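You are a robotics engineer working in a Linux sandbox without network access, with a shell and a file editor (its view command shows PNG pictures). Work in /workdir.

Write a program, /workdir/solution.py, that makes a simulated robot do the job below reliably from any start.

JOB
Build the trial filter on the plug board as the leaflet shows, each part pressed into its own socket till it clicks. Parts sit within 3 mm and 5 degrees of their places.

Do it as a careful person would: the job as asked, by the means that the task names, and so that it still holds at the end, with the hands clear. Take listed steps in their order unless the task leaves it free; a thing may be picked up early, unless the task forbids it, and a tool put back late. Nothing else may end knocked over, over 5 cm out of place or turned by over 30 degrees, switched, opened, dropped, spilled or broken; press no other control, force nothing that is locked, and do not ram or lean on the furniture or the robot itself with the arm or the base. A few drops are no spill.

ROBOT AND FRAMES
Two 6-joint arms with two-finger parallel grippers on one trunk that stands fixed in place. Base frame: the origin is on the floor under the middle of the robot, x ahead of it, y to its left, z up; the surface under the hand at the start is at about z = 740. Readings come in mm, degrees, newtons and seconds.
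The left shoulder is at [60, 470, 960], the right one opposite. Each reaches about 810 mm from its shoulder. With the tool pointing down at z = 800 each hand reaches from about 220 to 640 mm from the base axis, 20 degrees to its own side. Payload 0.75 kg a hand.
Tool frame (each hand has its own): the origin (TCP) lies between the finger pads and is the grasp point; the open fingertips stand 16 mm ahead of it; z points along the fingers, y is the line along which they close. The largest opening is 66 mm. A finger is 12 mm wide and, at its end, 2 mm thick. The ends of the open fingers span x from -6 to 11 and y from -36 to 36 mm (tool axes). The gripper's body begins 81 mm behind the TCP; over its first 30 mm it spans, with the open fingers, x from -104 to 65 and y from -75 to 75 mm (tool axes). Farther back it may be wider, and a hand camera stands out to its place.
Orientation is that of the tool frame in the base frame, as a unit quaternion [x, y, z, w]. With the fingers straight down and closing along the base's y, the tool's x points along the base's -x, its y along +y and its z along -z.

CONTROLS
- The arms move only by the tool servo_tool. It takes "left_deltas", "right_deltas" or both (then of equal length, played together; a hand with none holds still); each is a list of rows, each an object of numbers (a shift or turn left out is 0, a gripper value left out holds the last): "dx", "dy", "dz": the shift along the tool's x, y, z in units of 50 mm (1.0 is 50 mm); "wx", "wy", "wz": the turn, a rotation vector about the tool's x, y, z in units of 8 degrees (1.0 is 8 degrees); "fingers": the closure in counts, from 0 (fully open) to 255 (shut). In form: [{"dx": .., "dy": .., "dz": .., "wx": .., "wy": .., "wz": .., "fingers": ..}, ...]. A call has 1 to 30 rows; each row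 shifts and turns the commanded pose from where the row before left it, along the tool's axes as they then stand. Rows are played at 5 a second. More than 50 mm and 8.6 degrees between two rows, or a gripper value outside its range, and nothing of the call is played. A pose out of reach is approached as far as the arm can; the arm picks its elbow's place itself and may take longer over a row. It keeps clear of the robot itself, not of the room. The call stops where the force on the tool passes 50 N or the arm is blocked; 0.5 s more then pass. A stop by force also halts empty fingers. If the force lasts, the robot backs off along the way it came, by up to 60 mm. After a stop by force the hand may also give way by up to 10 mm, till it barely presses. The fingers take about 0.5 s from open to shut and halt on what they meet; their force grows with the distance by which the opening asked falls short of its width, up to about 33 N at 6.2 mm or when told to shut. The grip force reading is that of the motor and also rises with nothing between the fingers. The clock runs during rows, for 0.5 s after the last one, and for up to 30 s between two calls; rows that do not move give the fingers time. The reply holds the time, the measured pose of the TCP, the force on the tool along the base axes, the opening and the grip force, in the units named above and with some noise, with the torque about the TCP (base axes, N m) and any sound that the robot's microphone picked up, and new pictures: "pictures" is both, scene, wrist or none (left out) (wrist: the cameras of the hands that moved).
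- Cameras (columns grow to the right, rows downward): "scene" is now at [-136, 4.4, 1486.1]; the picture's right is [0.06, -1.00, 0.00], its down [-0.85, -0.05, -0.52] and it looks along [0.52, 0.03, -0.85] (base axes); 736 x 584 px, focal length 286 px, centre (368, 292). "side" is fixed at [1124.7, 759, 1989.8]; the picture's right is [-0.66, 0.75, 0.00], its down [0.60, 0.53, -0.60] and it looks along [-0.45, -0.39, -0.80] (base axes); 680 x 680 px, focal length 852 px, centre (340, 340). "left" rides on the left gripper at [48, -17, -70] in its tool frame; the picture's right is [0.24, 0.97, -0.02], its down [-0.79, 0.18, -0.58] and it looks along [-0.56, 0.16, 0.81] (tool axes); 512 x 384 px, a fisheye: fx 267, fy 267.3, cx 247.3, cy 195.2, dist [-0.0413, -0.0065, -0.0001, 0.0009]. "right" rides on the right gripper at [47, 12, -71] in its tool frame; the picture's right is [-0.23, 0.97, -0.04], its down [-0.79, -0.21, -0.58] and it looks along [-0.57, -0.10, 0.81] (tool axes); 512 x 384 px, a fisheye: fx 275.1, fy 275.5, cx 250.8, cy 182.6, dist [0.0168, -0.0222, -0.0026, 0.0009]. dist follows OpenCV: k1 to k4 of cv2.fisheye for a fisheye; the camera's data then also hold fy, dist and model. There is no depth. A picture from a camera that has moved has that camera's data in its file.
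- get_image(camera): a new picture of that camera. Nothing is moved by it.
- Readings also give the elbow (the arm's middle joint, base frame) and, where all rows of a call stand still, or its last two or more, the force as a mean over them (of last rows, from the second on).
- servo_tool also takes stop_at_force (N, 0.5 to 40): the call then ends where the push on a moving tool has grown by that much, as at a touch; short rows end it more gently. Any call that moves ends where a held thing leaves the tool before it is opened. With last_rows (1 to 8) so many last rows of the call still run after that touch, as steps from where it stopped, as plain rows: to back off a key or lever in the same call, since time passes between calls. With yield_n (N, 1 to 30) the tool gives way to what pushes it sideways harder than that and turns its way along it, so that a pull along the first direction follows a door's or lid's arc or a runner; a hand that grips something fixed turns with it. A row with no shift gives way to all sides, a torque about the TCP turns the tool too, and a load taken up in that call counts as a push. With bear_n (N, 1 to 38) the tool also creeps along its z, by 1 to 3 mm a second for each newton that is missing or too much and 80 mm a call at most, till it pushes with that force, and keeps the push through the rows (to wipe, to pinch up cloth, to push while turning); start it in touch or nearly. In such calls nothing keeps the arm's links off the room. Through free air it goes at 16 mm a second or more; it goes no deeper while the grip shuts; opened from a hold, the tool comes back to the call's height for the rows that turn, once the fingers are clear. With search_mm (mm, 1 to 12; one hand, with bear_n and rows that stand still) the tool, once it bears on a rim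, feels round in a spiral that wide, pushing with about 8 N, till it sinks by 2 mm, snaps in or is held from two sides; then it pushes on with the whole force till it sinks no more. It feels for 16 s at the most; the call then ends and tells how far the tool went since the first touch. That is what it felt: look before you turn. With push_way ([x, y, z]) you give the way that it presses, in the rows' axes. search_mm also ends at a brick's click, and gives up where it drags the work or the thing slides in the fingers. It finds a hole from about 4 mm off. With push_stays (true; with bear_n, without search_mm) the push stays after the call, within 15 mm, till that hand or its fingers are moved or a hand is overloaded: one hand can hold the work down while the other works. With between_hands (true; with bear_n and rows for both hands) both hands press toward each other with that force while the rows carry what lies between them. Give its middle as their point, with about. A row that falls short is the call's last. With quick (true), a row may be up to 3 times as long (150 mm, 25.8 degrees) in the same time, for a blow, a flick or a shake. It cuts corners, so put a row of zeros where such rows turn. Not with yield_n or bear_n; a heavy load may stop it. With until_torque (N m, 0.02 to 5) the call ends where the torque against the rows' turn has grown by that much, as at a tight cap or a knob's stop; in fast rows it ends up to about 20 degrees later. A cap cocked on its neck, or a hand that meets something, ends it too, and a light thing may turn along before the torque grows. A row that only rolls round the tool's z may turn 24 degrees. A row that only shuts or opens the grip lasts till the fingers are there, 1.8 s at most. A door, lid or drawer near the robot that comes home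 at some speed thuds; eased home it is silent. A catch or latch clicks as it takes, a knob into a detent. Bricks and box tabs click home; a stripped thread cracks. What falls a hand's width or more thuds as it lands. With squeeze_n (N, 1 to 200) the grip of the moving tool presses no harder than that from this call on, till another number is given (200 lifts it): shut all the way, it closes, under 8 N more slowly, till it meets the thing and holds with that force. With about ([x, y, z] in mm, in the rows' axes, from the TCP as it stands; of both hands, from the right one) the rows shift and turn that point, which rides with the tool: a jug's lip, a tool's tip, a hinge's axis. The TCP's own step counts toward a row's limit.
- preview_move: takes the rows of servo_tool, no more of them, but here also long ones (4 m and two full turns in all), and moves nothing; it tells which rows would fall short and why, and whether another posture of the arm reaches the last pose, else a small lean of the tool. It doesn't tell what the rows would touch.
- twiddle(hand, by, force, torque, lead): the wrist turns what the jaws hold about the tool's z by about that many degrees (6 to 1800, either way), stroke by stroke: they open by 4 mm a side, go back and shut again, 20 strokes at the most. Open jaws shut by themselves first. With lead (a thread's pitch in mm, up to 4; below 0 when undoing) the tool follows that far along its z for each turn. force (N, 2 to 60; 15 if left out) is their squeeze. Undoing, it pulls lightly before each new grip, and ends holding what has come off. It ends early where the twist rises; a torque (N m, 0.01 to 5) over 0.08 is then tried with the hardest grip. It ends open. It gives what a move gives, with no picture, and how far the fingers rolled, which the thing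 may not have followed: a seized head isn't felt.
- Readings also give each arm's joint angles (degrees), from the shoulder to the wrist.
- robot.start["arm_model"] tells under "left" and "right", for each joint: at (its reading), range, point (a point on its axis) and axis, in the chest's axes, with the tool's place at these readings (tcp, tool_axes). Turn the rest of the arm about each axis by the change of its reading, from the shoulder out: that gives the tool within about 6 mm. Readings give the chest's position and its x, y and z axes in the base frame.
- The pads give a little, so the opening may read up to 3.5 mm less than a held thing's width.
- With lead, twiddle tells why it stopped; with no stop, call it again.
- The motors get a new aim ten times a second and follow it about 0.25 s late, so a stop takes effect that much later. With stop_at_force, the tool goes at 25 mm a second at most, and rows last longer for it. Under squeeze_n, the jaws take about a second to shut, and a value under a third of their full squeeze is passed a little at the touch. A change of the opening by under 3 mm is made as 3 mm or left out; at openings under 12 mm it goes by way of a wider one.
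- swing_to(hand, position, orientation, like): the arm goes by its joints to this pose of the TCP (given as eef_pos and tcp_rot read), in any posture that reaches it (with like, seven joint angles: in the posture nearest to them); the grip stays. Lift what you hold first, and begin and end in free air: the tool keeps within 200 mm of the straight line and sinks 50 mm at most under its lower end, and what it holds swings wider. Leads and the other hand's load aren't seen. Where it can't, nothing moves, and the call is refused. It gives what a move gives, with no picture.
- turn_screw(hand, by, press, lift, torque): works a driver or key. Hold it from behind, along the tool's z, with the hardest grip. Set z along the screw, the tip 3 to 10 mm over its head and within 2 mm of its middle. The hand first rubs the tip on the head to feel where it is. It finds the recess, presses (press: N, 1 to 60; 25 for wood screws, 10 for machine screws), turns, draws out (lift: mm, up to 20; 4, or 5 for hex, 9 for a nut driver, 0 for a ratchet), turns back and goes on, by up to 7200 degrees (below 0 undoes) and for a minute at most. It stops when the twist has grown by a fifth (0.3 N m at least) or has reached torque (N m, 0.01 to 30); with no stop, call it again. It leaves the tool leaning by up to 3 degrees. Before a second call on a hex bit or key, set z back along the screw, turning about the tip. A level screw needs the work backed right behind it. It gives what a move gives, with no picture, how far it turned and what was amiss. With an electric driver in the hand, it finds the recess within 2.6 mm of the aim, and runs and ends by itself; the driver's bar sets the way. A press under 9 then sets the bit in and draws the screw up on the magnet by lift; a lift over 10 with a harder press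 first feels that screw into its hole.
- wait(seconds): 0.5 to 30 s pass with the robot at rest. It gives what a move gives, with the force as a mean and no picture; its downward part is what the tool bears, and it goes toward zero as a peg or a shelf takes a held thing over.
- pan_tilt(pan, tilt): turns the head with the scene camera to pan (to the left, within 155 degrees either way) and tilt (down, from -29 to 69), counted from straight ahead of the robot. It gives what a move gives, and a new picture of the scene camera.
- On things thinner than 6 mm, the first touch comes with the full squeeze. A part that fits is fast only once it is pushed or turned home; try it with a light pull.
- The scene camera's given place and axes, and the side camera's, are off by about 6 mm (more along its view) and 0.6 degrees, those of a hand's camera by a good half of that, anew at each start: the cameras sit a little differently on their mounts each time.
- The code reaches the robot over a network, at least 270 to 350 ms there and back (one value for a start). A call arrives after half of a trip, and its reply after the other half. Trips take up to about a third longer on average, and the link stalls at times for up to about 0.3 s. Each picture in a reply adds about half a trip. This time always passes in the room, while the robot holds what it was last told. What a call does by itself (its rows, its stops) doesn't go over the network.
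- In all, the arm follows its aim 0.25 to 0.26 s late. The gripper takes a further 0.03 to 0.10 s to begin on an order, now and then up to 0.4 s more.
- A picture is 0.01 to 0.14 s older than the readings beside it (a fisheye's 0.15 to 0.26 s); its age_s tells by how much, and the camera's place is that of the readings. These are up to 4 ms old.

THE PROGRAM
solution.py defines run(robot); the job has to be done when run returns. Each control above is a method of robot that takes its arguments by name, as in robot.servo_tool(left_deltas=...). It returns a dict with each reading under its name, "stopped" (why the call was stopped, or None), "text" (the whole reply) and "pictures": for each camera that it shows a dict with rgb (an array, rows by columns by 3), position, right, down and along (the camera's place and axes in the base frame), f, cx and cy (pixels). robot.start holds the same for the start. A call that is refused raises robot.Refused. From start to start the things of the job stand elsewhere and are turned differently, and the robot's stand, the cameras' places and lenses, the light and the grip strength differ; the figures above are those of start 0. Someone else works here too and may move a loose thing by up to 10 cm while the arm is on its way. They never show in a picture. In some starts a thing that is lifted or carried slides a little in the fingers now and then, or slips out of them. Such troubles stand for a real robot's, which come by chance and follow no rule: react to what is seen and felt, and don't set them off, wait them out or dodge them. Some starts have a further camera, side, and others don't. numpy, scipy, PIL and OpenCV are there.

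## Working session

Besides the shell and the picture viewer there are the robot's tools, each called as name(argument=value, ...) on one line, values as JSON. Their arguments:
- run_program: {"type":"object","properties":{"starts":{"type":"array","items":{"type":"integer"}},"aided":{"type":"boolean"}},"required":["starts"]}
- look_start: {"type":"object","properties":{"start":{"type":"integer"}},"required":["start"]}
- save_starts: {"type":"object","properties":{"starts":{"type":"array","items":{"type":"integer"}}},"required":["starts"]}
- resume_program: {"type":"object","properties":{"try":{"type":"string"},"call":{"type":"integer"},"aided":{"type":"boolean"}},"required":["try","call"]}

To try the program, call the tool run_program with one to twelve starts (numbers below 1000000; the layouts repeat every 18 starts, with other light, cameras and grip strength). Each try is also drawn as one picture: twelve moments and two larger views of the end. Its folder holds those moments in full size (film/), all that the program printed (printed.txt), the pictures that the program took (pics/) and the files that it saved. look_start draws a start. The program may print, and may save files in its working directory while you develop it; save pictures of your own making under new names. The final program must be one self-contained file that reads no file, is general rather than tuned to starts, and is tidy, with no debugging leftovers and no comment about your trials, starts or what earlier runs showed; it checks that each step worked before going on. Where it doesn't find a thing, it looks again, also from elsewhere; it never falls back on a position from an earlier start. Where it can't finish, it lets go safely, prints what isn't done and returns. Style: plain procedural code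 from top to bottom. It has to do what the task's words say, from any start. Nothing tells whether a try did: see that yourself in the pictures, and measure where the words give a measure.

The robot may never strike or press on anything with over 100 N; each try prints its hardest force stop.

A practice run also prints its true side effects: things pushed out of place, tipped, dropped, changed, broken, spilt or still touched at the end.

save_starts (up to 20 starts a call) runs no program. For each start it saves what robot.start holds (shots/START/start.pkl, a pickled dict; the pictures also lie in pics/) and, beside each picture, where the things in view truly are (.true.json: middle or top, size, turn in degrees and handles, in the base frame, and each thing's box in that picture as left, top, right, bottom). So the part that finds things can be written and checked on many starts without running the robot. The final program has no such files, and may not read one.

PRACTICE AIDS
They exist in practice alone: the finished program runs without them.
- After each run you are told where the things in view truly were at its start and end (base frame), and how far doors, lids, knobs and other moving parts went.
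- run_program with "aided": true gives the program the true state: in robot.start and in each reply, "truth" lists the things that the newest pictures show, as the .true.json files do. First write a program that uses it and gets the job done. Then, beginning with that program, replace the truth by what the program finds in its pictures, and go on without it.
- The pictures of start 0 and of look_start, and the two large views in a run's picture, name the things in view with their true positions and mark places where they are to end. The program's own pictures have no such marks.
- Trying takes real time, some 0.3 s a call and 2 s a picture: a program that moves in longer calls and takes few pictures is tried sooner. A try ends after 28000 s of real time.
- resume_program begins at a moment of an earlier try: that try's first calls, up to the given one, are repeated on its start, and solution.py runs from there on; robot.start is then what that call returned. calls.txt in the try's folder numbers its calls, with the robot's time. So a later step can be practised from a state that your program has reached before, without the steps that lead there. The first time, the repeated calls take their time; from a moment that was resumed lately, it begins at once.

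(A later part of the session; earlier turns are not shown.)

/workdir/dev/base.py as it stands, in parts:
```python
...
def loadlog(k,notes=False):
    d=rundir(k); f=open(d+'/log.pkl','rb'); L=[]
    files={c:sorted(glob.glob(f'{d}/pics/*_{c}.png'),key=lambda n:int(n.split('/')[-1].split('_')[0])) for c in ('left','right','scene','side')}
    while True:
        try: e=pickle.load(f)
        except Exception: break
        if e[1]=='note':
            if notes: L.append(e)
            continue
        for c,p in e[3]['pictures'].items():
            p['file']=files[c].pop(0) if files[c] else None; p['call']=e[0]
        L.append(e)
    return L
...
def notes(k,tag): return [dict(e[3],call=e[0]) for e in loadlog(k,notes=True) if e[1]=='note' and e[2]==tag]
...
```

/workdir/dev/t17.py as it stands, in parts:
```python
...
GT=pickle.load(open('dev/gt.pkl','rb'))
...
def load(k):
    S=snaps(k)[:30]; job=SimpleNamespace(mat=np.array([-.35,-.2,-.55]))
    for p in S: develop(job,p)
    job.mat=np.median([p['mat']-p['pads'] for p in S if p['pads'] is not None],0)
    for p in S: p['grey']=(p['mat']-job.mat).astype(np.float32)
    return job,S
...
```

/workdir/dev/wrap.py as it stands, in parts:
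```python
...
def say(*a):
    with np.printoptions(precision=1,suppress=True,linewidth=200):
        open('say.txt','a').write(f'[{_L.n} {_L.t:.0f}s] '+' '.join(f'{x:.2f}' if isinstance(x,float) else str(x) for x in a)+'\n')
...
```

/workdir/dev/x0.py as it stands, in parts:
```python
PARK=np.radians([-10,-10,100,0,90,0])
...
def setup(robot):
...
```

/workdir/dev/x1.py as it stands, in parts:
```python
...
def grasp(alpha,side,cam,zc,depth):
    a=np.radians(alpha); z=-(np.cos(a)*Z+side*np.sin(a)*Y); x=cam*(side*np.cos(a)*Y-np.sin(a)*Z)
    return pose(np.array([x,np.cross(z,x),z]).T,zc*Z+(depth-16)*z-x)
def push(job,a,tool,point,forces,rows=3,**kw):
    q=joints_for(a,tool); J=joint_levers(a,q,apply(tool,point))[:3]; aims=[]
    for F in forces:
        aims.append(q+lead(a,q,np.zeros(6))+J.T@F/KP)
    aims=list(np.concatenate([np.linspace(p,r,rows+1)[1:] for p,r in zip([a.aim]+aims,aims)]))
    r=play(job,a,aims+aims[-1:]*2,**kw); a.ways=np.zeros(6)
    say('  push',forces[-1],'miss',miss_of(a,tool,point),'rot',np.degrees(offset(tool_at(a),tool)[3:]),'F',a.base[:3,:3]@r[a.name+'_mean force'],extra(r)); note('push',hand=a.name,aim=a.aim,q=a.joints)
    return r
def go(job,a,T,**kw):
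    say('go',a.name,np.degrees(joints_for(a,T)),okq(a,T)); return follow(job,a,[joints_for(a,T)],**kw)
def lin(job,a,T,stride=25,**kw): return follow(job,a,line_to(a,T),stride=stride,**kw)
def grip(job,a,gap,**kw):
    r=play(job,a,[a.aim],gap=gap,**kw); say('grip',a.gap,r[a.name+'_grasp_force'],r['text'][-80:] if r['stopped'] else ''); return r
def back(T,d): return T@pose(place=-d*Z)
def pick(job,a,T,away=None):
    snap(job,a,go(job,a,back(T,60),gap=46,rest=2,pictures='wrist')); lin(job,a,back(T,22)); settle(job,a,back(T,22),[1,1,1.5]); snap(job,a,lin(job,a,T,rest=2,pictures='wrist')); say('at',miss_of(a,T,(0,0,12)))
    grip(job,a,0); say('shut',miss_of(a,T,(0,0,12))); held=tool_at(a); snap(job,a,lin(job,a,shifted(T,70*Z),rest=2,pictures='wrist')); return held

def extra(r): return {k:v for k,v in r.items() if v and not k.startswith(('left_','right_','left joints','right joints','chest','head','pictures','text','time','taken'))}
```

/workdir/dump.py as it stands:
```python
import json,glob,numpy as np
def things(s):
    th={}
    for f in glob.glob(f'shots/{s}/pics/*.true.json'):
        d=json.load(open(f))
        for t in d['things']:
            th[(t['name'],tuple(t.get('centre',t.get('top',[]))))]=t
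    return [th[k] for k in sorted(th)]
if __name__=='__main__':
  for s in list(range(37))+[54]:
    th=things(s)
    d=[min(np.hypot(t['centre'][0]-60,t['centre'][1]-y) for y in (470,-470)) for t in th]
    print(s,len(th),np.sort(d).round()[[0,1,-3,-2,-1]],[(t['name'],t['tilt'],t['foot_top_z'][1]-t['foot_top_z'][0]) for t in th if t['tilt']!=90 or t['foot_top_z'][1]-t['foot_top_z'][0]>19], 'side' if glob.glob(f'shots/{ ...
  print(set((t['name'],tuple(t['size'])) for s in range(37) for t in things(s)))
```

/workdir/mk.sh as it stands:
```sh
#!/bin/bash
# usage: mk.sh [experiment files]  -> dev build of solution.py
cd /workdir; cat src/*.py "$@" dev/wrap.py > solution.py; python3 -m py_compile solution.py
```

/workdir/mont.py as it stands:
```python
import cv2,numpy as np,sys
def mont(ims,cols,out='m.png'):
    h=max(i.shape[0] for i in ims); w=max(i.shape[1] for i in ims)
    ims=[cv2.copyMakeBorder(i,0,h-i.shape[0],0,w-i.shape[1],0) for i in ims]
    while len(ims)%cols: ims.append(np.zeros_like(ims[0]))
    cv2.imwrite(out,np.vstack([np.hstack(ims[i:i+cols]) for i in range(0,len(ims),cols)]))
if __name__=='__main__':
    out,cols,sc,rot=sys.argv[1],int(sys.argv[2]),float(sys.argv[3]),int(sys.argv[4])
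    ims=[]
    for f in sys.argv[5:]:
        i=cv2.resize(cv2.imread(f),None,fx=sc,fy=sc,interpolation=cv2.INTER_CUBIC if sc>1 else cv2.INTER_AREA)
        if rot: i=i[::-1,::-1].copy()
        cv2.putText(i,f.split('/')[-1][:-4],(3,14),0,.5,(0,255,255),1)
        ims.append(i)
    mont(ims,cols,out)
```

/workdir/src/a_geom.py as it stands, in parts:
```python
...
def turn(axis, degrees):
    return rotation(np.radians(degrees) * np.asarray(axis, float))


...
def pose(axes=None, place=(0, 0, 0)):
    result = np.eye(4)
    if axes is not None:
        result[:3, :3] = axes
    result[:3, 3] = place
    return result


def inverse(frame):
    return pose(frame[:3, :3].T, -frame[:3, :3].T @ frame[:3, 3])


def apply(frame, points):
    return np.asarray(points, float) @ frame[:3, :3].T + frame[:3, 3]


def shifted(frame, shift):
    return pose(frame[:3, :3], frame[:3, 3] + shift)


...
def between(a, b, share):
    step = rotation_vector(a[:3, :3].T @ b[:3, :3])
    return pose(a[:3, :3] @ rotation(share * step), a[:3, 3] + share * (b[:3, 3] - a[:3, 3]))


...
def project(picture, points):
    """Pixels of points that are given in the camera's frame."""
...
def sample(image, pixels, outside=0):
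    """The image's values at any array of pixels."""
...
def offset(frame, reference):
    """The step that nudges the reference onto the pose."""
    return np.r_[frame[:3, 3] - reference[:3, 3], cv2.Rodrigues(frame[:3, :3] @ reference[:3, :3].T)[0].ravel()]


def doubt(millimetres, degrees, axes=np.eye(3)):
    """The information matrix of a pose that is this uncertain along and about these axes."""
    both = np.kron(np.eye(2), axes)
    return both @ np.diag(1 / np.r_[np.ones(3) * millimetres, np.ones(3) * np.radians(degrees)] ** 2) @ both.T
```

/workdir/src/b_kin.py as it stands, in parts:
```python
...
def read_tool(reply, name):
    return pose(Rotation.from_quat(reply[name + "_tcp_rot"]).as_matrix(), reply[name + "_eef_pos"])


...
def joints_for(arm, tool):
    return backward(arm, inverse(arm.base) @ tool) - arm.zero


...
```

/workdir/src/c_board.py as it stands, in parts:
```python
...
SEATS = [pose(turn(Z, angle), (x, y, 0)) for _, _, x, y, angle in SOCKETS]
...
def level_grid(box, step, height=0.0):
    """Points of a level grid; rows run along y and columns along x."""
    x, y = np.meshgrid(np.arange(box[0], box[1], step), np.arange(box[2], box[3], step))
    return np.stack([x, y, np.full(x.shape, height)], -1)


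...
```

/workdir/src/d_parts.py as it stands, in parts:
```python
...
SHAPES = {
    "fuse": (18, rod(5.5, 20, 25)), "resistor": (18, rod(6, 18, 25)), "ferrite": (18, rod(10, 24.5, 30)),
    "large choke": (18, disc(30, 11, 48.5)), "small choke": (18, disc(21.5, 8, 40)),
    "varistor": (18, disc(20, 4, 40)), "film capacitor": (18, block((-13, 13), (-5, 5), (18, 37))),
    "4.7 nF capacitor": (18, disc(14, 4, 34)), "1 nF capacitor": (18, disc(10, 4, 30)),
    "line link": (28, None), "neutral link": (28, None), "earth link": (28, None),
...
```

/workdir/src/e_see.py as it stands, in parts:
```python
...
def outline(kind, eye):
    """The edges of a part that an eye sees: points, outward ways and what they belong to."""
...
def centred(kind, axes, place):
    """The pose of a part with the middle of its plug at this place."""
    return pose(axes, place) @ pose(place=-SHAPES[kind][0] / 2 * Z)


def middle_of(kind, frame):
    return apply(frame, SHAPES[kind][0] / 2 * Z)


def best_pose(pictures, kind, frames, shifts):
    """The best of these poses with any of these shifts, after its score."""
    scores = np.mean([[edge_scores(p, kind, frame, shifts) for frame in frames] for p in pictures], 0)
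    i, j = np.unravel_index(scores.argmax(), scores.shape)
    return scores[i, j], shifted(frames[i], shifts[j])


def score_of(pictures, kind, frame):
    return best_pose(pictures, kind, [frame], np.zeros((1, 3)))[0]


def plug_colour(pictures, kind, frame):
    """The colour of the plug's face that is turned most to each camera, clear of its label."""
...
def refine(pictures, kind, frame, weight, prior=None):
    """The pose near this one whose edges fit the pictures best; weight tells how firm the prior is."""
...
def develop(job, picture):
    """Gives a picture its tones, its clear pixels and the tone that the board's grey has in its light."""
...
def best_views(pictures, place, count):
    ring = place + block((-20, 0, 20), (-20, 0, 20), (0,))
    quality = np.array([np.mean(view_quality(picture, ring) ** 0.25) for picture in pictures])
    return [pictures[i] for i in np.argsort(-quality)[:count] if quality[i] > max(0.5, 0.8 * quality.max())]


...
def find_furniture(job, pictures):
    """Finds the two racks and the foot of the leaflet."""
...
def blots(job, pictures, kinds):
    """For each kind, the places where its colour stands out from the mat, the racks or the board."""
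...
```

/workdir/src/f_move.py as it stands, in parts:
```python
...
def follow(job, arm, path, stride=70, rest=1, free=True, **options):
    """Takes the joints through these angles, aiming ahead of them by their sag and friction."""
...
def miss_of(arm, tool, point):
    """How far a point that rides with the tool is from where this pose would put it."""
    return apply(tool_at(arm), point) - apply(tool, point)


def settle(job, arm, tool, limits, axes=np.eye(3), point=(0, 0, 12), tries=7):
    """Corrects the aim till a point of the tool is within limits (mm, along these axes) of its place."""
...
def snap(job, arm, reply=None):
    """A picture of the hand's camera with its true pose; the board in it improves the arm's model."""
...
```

View /workdir/start0/pics/000_side.png

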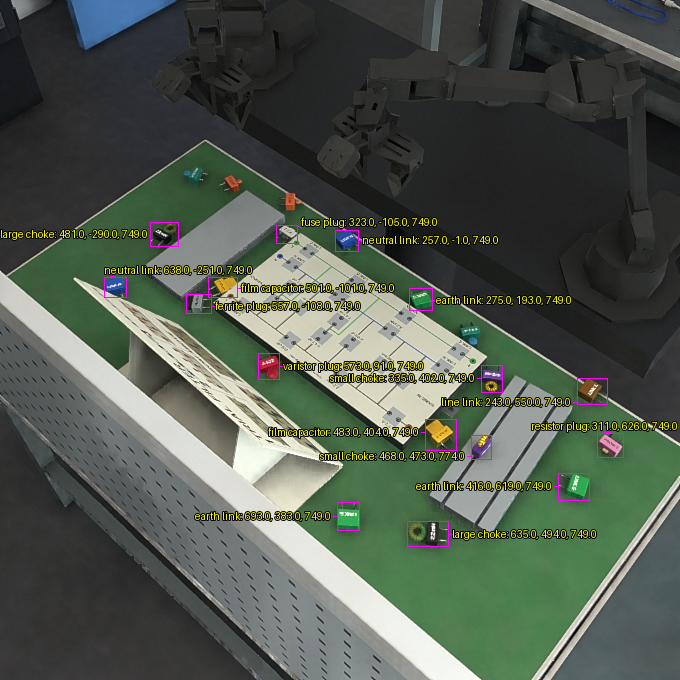

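View /workdir/m.png

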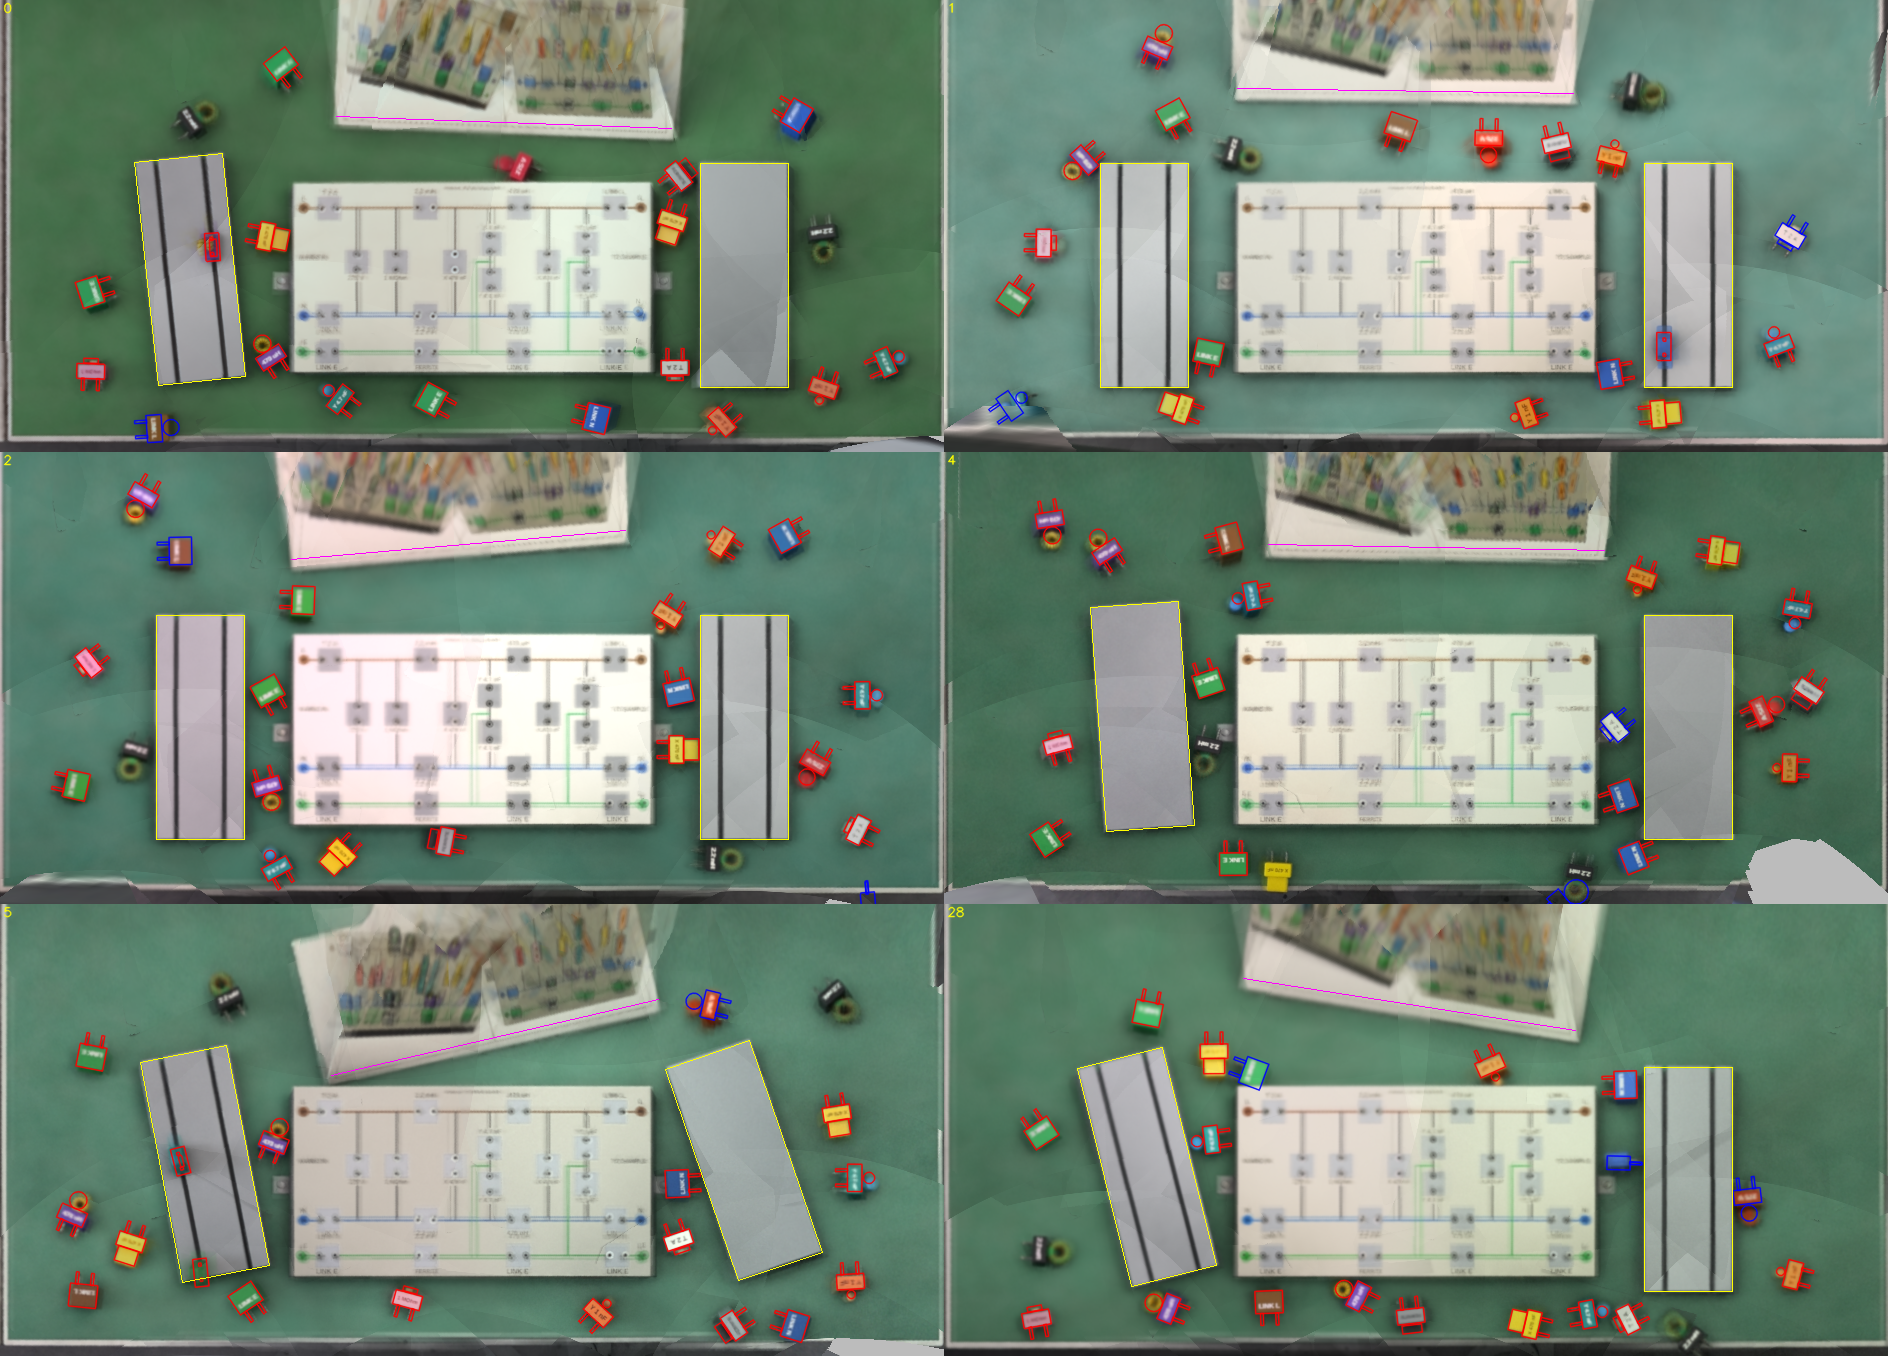

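```bash
cd /workdir && cat > dev/t19.py <<'E'
from t17 import *
import collections
D=collections.defaultdict(list)
for s in (0,1,2,4,5,28):
    job,S=load((10,s)); find_furniture(job,S); B=blots(job,S,set(SHAPES))
    for k,P,tt in GT[s]:
        m=middle_of(k,P); V=best_views(S,m,3)
        if not V: continue
        Q=refine(V,k,P,doubt((4,4,1.5),(3,3,8))); rank=[i for i,b in enumerate(B[k]) if np.linalg.norm((b-m)[:2])<16]
        top=None
        if SHAPES[k][1] is not None:
            view=inverse(V[0]['pose'])@Q; pts,n,g=outline(k,inverse(view)[:3,3]); top=np.median(sample(V[0]['tones'],project(V[0],apply(view,(pts-1.8*n)[g==COMPONENT]))),0)-V[0]['grey']
        D[k].append(f"{s} sc {score_of(V,k,Q):.2f} rank {rank[:1]} {plug_colour(V,k,Q)} {top}")
for k in ('large choke','varistor','line link','fuse'):
    print(k,COLOURS[k]); print('\n'.join(D[k]))
E
python3 dev/t19.py
```

```text
large choke ((-0.03, -0.03, -1.18), (-0.1, -0.4, -0.75))
0 sc 0.53 rank [12] [-0.04 -0.04 -1.08] [-0.29 -0.42 -1.07]
0 sc 0.48 rank [11] [-0.04 -0.08 -1.21] [-0.22 -0.46 -0.84]
1 sc 0.40 rank [10] [-0.04 -0.04 -0.93] [-0.19 -0.27 -0.65]
1 sc 0.48 rank [9] [-0.16 -0.09 -1.51] [-0.2  -0.26 -0.7 ]
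2 sc 0.56 rank [14] [-0.04 -0.04 -1.22] [-0.27 -0.43 -0.83]
2 sc 0.55 rank [15] [ 0.04 -0.01 -1.  ] [-0.21 -0.44 -0.73]
4 sc 0.66 rank [13] [-0.03 -0.   -1.38] [-0.11 -0.33 -0.84]
4 sc 0.57 rank [12] [ 0.02  0.01 -1.18] [-0.12 -0.32 -1.04]
5 sc 0.53 rank [12] [-0.12 -0.04 -1.17] [-0.23 -0.33 -0.87]
5 sc 0.51 rank [9] [-0.08 -0.05 -0.92] [-0.2  -0.28 -0.63]
28 sc 0.43 rank [8] [-0.06 -0.07 -1.21] [-0.3  -0.42 -0.88]
28 sc 0.41 rank [16] [-0.03 -0.03 -1.06] [-0.29 -0.46 -0.84]
varistor ((1.03, -0.13, -0.68), None)
0 sc 0.34 rank [0] [ 1.09  0.12 -0.66] [ 0.97  0.13 -0.75]
1 sc 0.73 rank [1] [ 0.81 -0.28 -0.53] [ 1.05 -0.35 -0.75]
2 sc 0.76 rank [0] [ 0.89  0.01 -0.65] [ 0.99 -0.02 -0.81]
4 sc 0.68 rank [0] [ 0.94 -0.08 -0.62] [ 0.81 -0.15 -0.78]
5 sc 0.55 rank [0] [ 0.84 -0.5  -0.72] [ 0.74 -0.47 -0.89]
28 sc 0.45 rank [0] [ 0.74 -0.43 -0.83] [ 0.68 -0.49 -1.17]
line link ((0.36, -0.39, -0.68), None)
0 sc 0.64 rank [1] [ 0.29 -0.51 -0.77] None
1 sc 0.56 rank [0] [ 0.14 -0.25 -0.48] None
2 sc 0.49 rank [0] [ 0.35 -0.19 -0.59] None
4 sc 0.51 rank [0] [ 0.27 -0.4  -0.68] None
5 sc 0.74 rank [0] [ 0.29 -0.27 -0.75] None
28 sc 0.70 rank [0] [ 0.3  -0.41 -0.77] None
fuse ((0, -0.04, 0.08), (0.05, -0.15, -0.15))
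0 sc 0.72 rank [0] [-0.01 -0.03  0.1 ] [ 0.03 -0.13 -0.68]
1 sc 0.49 rank [0] [ 0.09 -0.01  0.17] [ 0.   -0.15 -0.36]
2 sc 0.58 rank [0] [-0.02 -0.02  0.05] [-0.01 -0.12 -0.46]
4 sc 0.58 rank [0] [-0.04 -0.09  0.06] [-0.   -0.13 -0.32]
5 sc 0.56 rank [0] [-0.04 -0.06  0.24] [-0.03 -0.16 -0.43]
28 sc 0.56 rank [0] [-0.04 -0.07  0.06] [-0.03 -0.2  -0.67]
```

```bash
cd /workdir && cat > dev/e10.py <<'E'
def wrench(a,r):
    R=a.base[:3,:3]; return np.r_[R@r.get(a.name+'_mean force',r[a.name+'_ft_force']),1000*R@r[a.name+'_moment']]
def run(robot):
    job=setup(robot); L,R=job.arms; GT=pickle.load(open('/workdir/dev/gt.pkl','rb'))[0]; job.mat=np.array([-.35,-.2,-.55])
    def see(a,kind,P,**kw):
        p=snap(job,a); develop(job,p)
        if p['pads'] is not None: p['grey']=p['pads']
        m=middle_of(kind,P); sc,F=best_pose([p],kind,[centred(kind,turn(Z,w)@P[:3,:3],m) for w in range(-20,21,10)],level_grid((-10,10.1,-10,10.1),1.25).reshape(-1,3))
        F=refine([p],kind,F,doubt((4,4,.3),(1,1,8))); say('see',kind,sc,score_of([p],kind,F),offset(F,P)*[1,1,1,57,57,57]); return F if sc>.3 else None
    for a,i,u,yaw,seat,zc in ((R,10,120,45,7,14),(L,1,0,-45,1,14)):
        kind,P=GT[i][:2]; Q=pose(turn(Z,yaw)@np.array([X,Z,-Y]).T,(u,-120,8.5))@pose(place=-zc*Z)
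        G=min([grasp(90,1,c,zc,6) for c in (1,-1)],key=lambda G:max(abs(joints_for(a,W@G)[5]) for W in (P,Q)))
        go(job,a,back(P@G,130),gap=66); go(job,a,back(P@G,70)); P=see(a,kind,P)
        if P is None: follow(job,a,[PARK]); continue
        pick(job,a,P@G)
        if a.gap<30: follow(job,a,[PARK]); continue
        go(job,a,shifted(Q@G,50*Z)); lin(job,a,shifted(Q@G,-2*Z),free=False); say('laid',miss_of(a,Q@G,(0,0,12))); grip(job,a,44); lin(job,a,shifted(Q@G,70*Z))
        G=grasp(40,1,1,11,6); go(job,a,shifted(back(Q@G,60),60*Z),gap=66); go(job,a,back(Q@G,70)); Q=see(a,kind,Q)
        if Q is None: follow(job,a,[PARK]); continue
        G=inverse(Q)@pick(job,a,Q@G); G[0,3]=0; tip=apply(inverse(G),(0,0,-15)); hold=apply(inverse(G),(0,0,11)); S=SEATS[seat]@pose(turn(Z,180))
        if a.gap<30: follow(job,a,[PARK]); continue
        go(job,a,shifted(S@G,70*Z))
        for off,f in (((0,0),6),((1.5,1.5),6),((-2,-1),6),((1,-2),6),((0,0),32)):
            T=shifted(S@G,[*off,18]); lin(job,a,T); settle(job,a,T,[.7,.7,1],point=tip); snap(job,a); say('OFF',off,miss_of(a,S@G,tip))
            T=shifted(S@G,[*off,9]); lin(job,a,T,free=False); say('down',miss_of(a,S@G,tip),a.force)
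            for rad in (1,2,3,4):
                if miss_of(a,S@G,tip)[2]<12: break
                follow(job,a,[joints_for(a,shifted(T,rad*turn(Z,w)@X)) for w in range(0,400,30)],stride=1,free=False); say('circle',rad,miss_of(a,S@G,tip),a.force)
            snap(job,a)
            if f>10 and miss_of(a,S@G,tip)[2]<12:
                side=miss_of(a,S@G,hold)*[1,1,0]*.5
                for f in (5,10,15,20,25,30,35,40):
                    T=shifted(S@G,side+max(miss_of(a,S@G,hold)[2]-2,0)*Z); r=push(job,a,T,hold,[-f*Z],rows=2); say('     W',wrench(a,r))
                    if extra(r): break
                    r=push(job,a,T,hold,[-f*Z+4*turn(Z,w)@X for w in range(0,361,45)]+[-f*Z],rows=1)
                    if extra(r): break
                say(r['text'][-300:])
                snap(job,a); push(job,a,shifted(S@G,miss_of(a,S@G,hold)),hold,[0*Z],rows=5); grip(job,a,42)
            lin(job,a,shifted(S@G,42*Z),free=False)
        snap(job,a); follow(job,a,[PARK])
E
./mk.sh dev/x0.py dev/x1.py dev/e10.py
```

```text
(no output)
```

run_program(starts=[0,18,36])

```text
start 0: the program ran to its end; ended at 166 s after 77 calls; force stops 0; side effects: none; picture: runs/013_start0/film.png
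truly, at the start (base frame, mm): fuse plug middle [323.0, -105.0, 749.0], turned -90.0 degrees; large choke middle [481.0, -290.0, 749.0], turned -82.0 degrees; small choke middle [335.0, 402.0, 749.0], turned 122.0 degrees; line link middle [243.0, 550.0, 749.0], turned 3.0 degrees; neutral link middle [638.0, -251.0, 749.0], turned -30.0 degrees; large choke middle [635.0, 494.0, 749.0], turned 34.0 degrees; small choke middle [468.0, 473.0, 774.0], turned -179.0 degrees; neutral link middle [257.0, -1.0, 749.0], turned -14.0 degrees; earth link middle [693.0, 383.0, 749.0], turned 128.0 degrees; ferrite plug middle [557.0, -108.0, 749.0], turned 38.0 degrees; earth link middle [275.0, 193.0, 749.0], turned 151.0 degrees; earth link middle [416.0, 619.0, 749.0], turned -162.0 degrees; varistor plug middle [573.0, 91.0, 749.0], turned 155.0 degrees; resistor plug middle [311.0, 626.0, 749.0], turned 89.0 degrees; film capacitor middle [501.0, -101.0, 749.0], turned -108.0 degrees; film capacitor middle [483.0, 404.0, 749.0], turned -11.0 degrees
truly, at the end (base frame, mm): fuse plug middle [323.0, -105.0, 749.0], turned -90.0 degrees; large choke middle [481.0, -290.0, 749.0], turned -82.0 degrees; small choke middle [335.0, 402.0, 749.0], turned 122.0 degrees; line link middle [243.0, 550.0, 749.0], turned 3.0 degrees; neutral link middle [638.0, -251.0, 749.0], turned -30.0 degrees; large choke middle [635.0, 494.0, 749.0], turned 34.0 degrees; small choke middle [468.0, 473.0, 774.0], turned -179.0 degrees; neutral link middle [337.0, 34.0, 775.0], turned -43.0 degrees; earth link middle [693.0, 383.0, 749.0], turned 128.0 degrees; ferrite plug middle [557.0, -108.0, 749.0], turned 38.0 degrees; earth link middle [275.0, 193.0, 749.0], turned 151.0 degrees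; earth link middle [336.0, 141.0, 775.0], turned -136.0 degrees; varistor plug middle [573.0, 91.0, 749.0], turned 155.0 degrees; resistor plug middle [311.0, 626.0, 749.0], turned 89.0 degrees; film capacitor middle [501.0, -101.0, 749.0], turned -108.0 degrees; film capacitor middle [483.0, 404.0, 749.0], turned -11.0 degrees
y", line 1128, in lin
    def lin(job,a,T,stride=25,**kw): return follow(job,a,line_to(a,T),stride=stride,**kw)
                                            ~~~~~~^^^^^^^^^^^^^^^^^^^^^^^^^^^^^^^^^^^^^^^
  File "solution.py", line 1035, in follow
    reply = play(job, arm, aims + aims[-1:] * rest, **options)
  File "solution.py", line 981, in play
    reply = take_readings(job, job.robot.servo_tool(**{arm.name + "_deltas": rows}, **options))
                               ~~~~~~~~~~~~~~~~~~~~^^^^^^^^^^^^^^^^^^^^^^^^^^^^^^^^^^^^^^^^^^^
  File "solution.py", line 1191, in call
    r=getattr(s._r,name)(**kw); s.n+=1; s._put(name,kw,r); return r
           ~~~~~~~~~~~~^^
Refused: row 1 steps farther than a row can; nothing moved

calls 76 pics 33 real 118s cpu 4s

start 18: the program ran to its end; ended at 168 s after 80 calls; force stops 0; side effects: none; picture: runs/013_start18/film.png
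truly, at the start (base frame, mm): fuse plug middle [323.0, -105.0, 749.0], turned -90.0 degrees; large choke middle [481.0, -290.0, 749.0], turned -82.0 degrees; small choke middle [335.0, 402.0, 749.0], turned 122.0 degrees; line link middle [243.0, 550.0, 749.0], turned 3.0 degrees; neutral link middle [638.0, -251.0, 749.0], turned -30.0 degrees; large choke middle [635.0, 494.0, 749.0], turned 34.0 degrees; small choke middle [468.0, 473.0, 774.0], turned -179.0 degrees; neutral link middle [257.0, -1.0, 749.0], turned -14.0 degrees; earth link middle [693.0, 383.0, 749.0], turned 128.0 degrees; ferrite plug middle [557.0, -108.0, 749.0], turned 38.0 degrees; earth link middle [275.0, 193.0, 749.0], turned 151.0 degrees; earth link middle [416.0, 619.0, 749.0], turned -162.0 degrees; varistor plug middle [573.0, 91.0, 749.0], turned 155.0 degrees; resistor plug middle [311.0, 626.0, 749.0], turned 89.0 degrees; film capacitor middle [501.0, -101.0, 749.0], turned -108.0 degrees; film capacitor middle [483.0, 404.0, 749.0], turned -11.0 degrees
truly, at the end (base frame, mm): fuse plug middle [323.0, -105.0, 749.0], turned -90.0 degrees; large choke middle [481.0, -290.0, 749.0], turned -82.0 degrees; small choke middle [335.0, 402.0, 749.0], turned 122.0 degrees; line link middle [243.0, 550.0, 749.0], turned 3.0 degrees; neutral link middle [638.0, -251.0, 749.0], turned -30.0 degrees; large choke middle [635.0, 494.0, 749.0], turned 34.0 degrees; small choke middle [468.0, 473.0, 774.0], turned -179.0 degrees; neutral link middle [339.0, 31.0, 775.0], turned -33.0 degrees; earth link middle [693.0, 383.0, 749.0], turned 128.0 degrees; ferrite plug middle [557.0, -108.0, 749.0], turned 38.0 degrees; earth link middle [275.0, 193.0, 749.0], turned 151.0 degrees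; earth link middle [334.0, 141.0, 775.0], turned -135.0 degrees; varistor plug middle [573.0, 91.0, 749.0], turned 155.0 degrees; resistor plug middle [311.0, 626.0, 749.0], turned 89.0 degrees; film capacitor middle [501.0, -101.0, 749.0], turned -108.0 degrees; film capacitor middle [483.0, 404.0, 749.0], turned -11.0 degrees
y", line 1128, in lin
    def lin(job,a,T,stride=25,**kw): return follow(job,a,line_to(a,T),stride=stride,**kw)
                                            ~~~~~~^^^^^^^^^^^^^^^^^^^^^^^^^^^^^^^^^^^^^^^
  File "solution.py", line 1035, in follow
    reply = play(job, arm, aims + aims[-1:] * rest, **options)
  File "solution.py", line 981, in play
    reply = take_readings(job, job.robot.servo_tool(**{arm.name + "_deltas": rows}, **options))
                               ~~~~~~~~~~~~~~~~~~~~^^^^^^^^^^^^^^^^^^^^^^^^^^^^^^^^^^^^^^^^^^^
  File "solution.py", line 1191, in call
    r=getattr(s._r,name)(**kw); s.n+=1; s._put(name,kw,r); return r
           ~~~~~~~~~~~~^^
Refused: row 1 steps farther than a row can; nothing moved

calls 79 pics 33 real 121s cpu 4s

start 36: the program ran to its end; ended at 123 s after 53 calls; force stops 0; side effects: none; picture: runs/013_start36/film.png
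truly, at the start (base frame, mm): fuse plug middle [323.0, -105.0, 749.0], turned -90.0 degrees; large choke middle [481.0, -290.0, 749.0], turned -82.0 degrees; small choke middle [334.0, 402.0, 749.0], turned 122.0 degrees; line link middle [243.0, 550.0, 749.0], turned 3.0 degrees; neutral link middle [638.0, -251.0, 749.0], turned -30.0 degrees; large choke middle [635.0, 494.0, 749.0], turned 34.0 degrees; small choke middle [468.0, 473.0, 774.0], turned -179.0 degrees; neutral link middle [257.0, -1.0, 749.0], turned -14.0 degrees; earth link middle [693.0, 383.0, 749.0], turned 128.0 degrees; ferrite plug middle [557.0, -108.0, 749.0], turned 38.0 degrees; earth link middle [275.0, 193.0, 749.0], turned 151.0 degrees; earth link middle [416.0, 619.0, 749.0], turned -162.0 degrees; varistor plug middle [573.0, 91.0, 749.0], turned 155.0 degrees; resistor plug middle [311.0, 626.0, 749.0], turned 89.0 degrees; film capacitor middle [501.0, -101.0, 749.0], turned -108.0 degrees; film capacitor middle [483.0, 404.0, 749.0], turned -11.0 degrees
truly, at the end (base frame, mm): fuse plug middle [323.0, -105.0, 749.0], turned -90.0 degrees; large choke middle [481.0, -290.0, 749.0], turned -82.0 degrees; small choke middle [334.0, 402.0, 749.0], turned 122.0 degrees; line link middle [243.0, 550.0, 749.0], turned 3.0 degrees; neutral link middle [638.0, -251.0, 749.0], turned -30.0 degrees; large choke middle [635.0, 494.0, 749.0], turned 34.0 degrees; small choke middle [468.0, 473.0, 774.0], turned -179.0 degrees; neutral link middle [270.0, 64.0, 749.0], turned -14.0 degrees; earth link middle [693.0, 383.0, 749.0], turned 128.0 degrees; ferrite plug middle [557.0, -108.0, 749.0], turned 38.0 degrees; earth link middle [275.0, 193.0, 749.0], turned 151.0 degrees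; earth link middle [336.0, 140.0, 775.0], turned -135.0 degrees; varistor plug middle [573.0, 91.0, 749.0], turned 155.0 degrees; resistor plug middle [311.0, 626.0, 749.0], turned 89.0 degrees; film capacitor middle [501.0, -101.0, 749.0], turned -108.0 degrees; film capacitor middle [483.0, 404.0, 749.0], turned -11.0 degrees
y", line 1128, in lin
    def lin(job,a,T,stride=25,**kw): return follow(job,a,line_to(a,T),stride=stride,**kw)
                                            ~~~~~~^^^^^^^^^^^^^^^^^^^^^^^^^^^^^^^^^^^^^^^
  File "solution.py", line 1035, in follow
    reply = play(job, arm, aims + aims[-1:] * rest, **options)
  File "solution.py", line 981, in play
    reply = take_readings(job, job.robot.servo_tool(**{arm.name + "_deltas": rows}, **options))
                               ~~~~~~~~~~~~~~~~~~~~^^^^^^^^^^^^^^^^^^^^^^^^^^^^^^^^^^^^^^^^^^^
  File "solution.py", line 1191, in call
    r=getattr(s._r,name)(**kw); s.n+=1; s._put(name,kw,r); return r
           ~~~~~~~~~~~~^^
Refused: row 1 steps farther than a row can; nothing moved

calls 52 pics 26 real 86s cpu 4s
```

```bash
cd /workdir && for s in 0 18; do sed -n '/ go right/,$p' runs/013_start$s/say.txt | grep -v 'snap\|settle' | cut -c1-200 | head -60; echo; done
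```

```text
[23 69s] go right [ 67.5  34.4  72.5  -2.8  75.2 -10.7] True
[24 72s] go right [ 67.4  38.8  76.7  -2.8  66.5 -10.7] True
[26 74s] see neutral link 0.74 0.74 [-0.1  0.5 -0.   0.3 -0.  -0. ]
[26 74s] go right [ 67.5  39.7  77.2  -3.2  65.  -10.4] True
[29 81s] at [-0.2  0.1  1.3]
[30 83s] grip 32.60 33.40 
[30 83s] shut [-0.4 -0.1  1.1]
[31 85s] go right [62.  53.6 47.6 -2.8 80.8 14.9] True
[33 90s] laid [-0.4  1.5  2.2]
[34 91s] grip 43.80 0.10 
[35 93s] go right [ 70.7  21.5 113.4 -97.2  20.6 -70.1] True
[36 97s] go right [  71.2   28.4  115.8 -120.6   23.6  -44.7] True
[38 98s] see neutral link 0.72 0.73 [-0.3  1.3 -0.4  0.8  0.5 -0.6]
[38 98s] go right [  71.    30.7  114.2 -122.7   24.9  -42.4] True
[48 114s] at [-0.3  5.6 28.4]
[49 115s] grip 0.00 25.40 
[49 115s] shut [ 0.1  6.1 28.4]
[51 122s] go left [-22.9  12.1 107.9  -2.6  58.7 -94.8] True
[52 125s] go left [-22.9  18.7 111.7  -2.7  48.3 -94.8] True
[54 128s] see earth link 0.76 0.78 [ 0.2  0.7 -0.3 -0.  -0.8 -0.5]
[54 128s] go left [-23.4  20.4 111.5  -1.7  47.2 -96.4] True
[58 135s] at [-0.6  1.2  0.2]
[59 136s] grip 32.60 33.00 
[59 136s] shut [-0.4  3.3  0.2]
[60 138s] go left [ 51.5  24.  101.7  -2.3  53.2   6.3] True
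[62 144s] laid [1.6 1.2 1.3]
[63 146s] grip 43.80 0.10 
[64 148s] go left [  56.9   -0.7  148.2 -155.5   18.   -17.8] False
[65 152s] go left [  57.3   12.2  150.8 -166.3   32.5   -5.3] False
[67 154s] see earth link 0.83 0.85 [ 2.5  1.5 -0.3  1.6 -1.1 -0.4]
[67 154s] go left [  57.1   16.5  149.7 -168.    37.5   -4.1] False

[23 68s] go right [ 67.5  34.3  72.5  -2.8  75.1 -10.6] True
[24 72s] go right [ 67.4  38.8  76.8  -2.9  66.4 -10.5] True
[26 74s] see neutral link 0.70 0.74 [-0.2  0.5 -0.2  0.6  0.6 -0.4]
[26 74s] go right [67.5 39.1 78.4 -3.2 63.7 -9.9] True
[30 81s] at [ 0.2 -0.7  1.4]
[31 83s] grip 32.80 33.40 
[31 83s] shut [ 0.5 -1.1  1.2]
[32 85s] go right [62.  53.5 47.7 -2.8 80.7 15. ] True
[34 90s] laid [ 0.6 -0.8  2. ]
[35 91s] grip 43.80 0.10 
[36 93s] go right [ 70.7  21.4 113.4 -97.2  20.6 -69.9] True
[37 98s] go right [  71.2   28.3  115.8 -120.6   23.6  -44.6] True
[39 99s] see neutral link 0.67 0.76 [ 0.2 -0.3 -0.3  0.9  0.6 -0.5]
[39 99s] go right [  71.2   30.6  114.7 -123.5   25.3  -41.4] True
[49 114s] at [ 0.9  2.4 26.4]
[50 116s] grip 0.00 25.50 
[50 116s] shut [-1.9  2.3 28.1]
[52 122s] go left [-22.9  12.2 107.8  -2.6  58.7 -94.6] True
[53 126s] go left [-22.9  18.7 111.6  -2.6  48.4 -94.6] True
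[55 128s] see earth link 0.75 0.80 [ 0.3  0.6 -0.3  0.1 -1.  -0.1]
[55 128s] go left [-23.5  20.3 111.6  -1.4  47.1 -96.1] True
[61 137s] at [ 0.8  0.  -0.4]
[62 139s] grip 32.80 33.00 
[62 139s] shut [ 0.8  0.  -0.5]
[63 141s] go left [ 51.5  24.  101.7  -2.4  53.1   6.6] True
[65 146s] laid [1.8 0.1 0.9]
[66 149s] grip 43.80 0.00 
[67 151s] go left [  56.9   -0.7  148.2 -155.4   18.   -17.6] False
[68 155s] go left [  57.3   12.2  150.8 -166.3   32.5   -5.2] False
[70 156s] see earth link 0.77 0.82 [ 1.7 -0.3 -0.3  1.1 -1.   0.6]
[70 156s] go left [  58.1   16.   149.6 -165.7   36.6   -4.4] False
```

```bash
cd /workdir && cat > dev/t20.py <<'E'
from base import *
L=loadlog((13,0))
for e in L[34:43]:
    r=e[3]; T=read_tool(r,'right'); print(e[0],e[1],T[:3,3],apply(T,[(-104,y,-117) for y in (-22,22)]+[(-85,y,-135) for y in (-22,22)]).round(0).tolist(),{k:v for k,v in r.items() if v and not k.startswith(('left_','right_','left joints','right joints','chest','head','pictures','text','time','taken'))})
for t in things(0):
    if t['name'].replace(' plug','') not in SHAPES: print({k:v for k,v in t.items() if k!='box'})
for s in range(18):
    t=[t for t in things(s) if 'board' in t['name']][0]; print(s,t['centre'],t['yaw'],end=' | ')
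E
python3 dev/t20.py
```

```text
34 servo_tool [334.6  22.6 780.2] [[418.0, 91.0, 896.0], [385.0, 121.0, 893.0], [405.0, 78.0, 914.0], [372.0, 107.0, 912.0]] {}
35 servo_tool [335.6  24.1 853.1] [[419.0, 92.0, 969.0], [387.0, 122.0, 966.0], [406.0, 79.0, 987.0], [373.0, 109.0, 985.0]] {}
36 servo_tool [297.4  -5.7 881.2] [[175.0, -106.0, 873.0], [207.0, -136.0, 876.0], [173.0, -106.0, 899.0], [205.0, -136.0, 902.0]] {}
37 servo_tool [296.6  -7.6 853.8] [[174.0, -107.0, 845.0], [207.0, -137.0, 848.0], [172.0, -108.0, 871.0], [204.0, -138.0, 874.0]] {'right hand out of reach, approached as far as the arm can': "row 2 (row 2: the arm would meet the robot's body; short by 6.0 mm and 0.0 degrees)"}Traceback (most recent call last):
  File "/workdir/dev/t20.py", line 4, in <module>
    r=e[3]; T=read_tool(r,'right'); print(e[0],e[1],T[:3,3],apply(T,[(-104,y,-117) for y in (-22,22)]+[(-85,y,-135) for y in (-22,22)]).round(0).tolist(),{k:v for k,v in r.items() if v and not k.startswith(('left_','right_','left joints','right joints','chest','head','pictures','text','time','taken'))})
              ~~~~~~~~~^^^^^^^^^^^
  File "/workdir/src/b_kin.py", line 66, in read_tool
    return pose(Rotation.from_quat(reply[name + "_tcp_rot"]).as_matrix(), reply[name + "_eef_pos"])
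                                   ~~~~~^^^^^^^^^^^^^^^^^^^
KeyError: 'right_tcp_rot'
```

```bash
cd /workdir && sed -i '2,4d' dev/t20.py && python3 dev/t20.py; python3 - <<'E'
import sys; sys.path.insert(0,'/workdir/dev')
from base import *
for s in (0,1,2,4,5,28):
    A=notes((10,s),'arms')[0]['arms']; B=inverse(between(A[0]['base'],A[1]['base'],.5)); print(s,B[:3,3],np.degrees(np.arctan2(B[1,0],B[0,0])))
E
```

```text
0 [443.66 147.75 766.95] -89.97510862827691
1 [438.52  13.26 773.65] -83.90403357640005
2 [434.77 -22.66 777.62] -87.93362060594156
4 [421.31 -43.8  772.11] -91.32188113747131
5 [453.11  76.65 773.74] -89.46206745456944
28 [476.78  39.7  768.81] -91.54153701163801Traceback (most recent call last):
  File "/workdir/dev/t20.py", line 5, in <module>
    t=[t for t in things(s) if 'board' in t['name']][0]; print(s,t['centre'],t['yaw'],end=' | ')
      ~~~~~~~~~~~~~~~~~~~~~~~~~~~~~~~~~~~~~~~~~~~~~~^^^
IndexError: list index out of range
```

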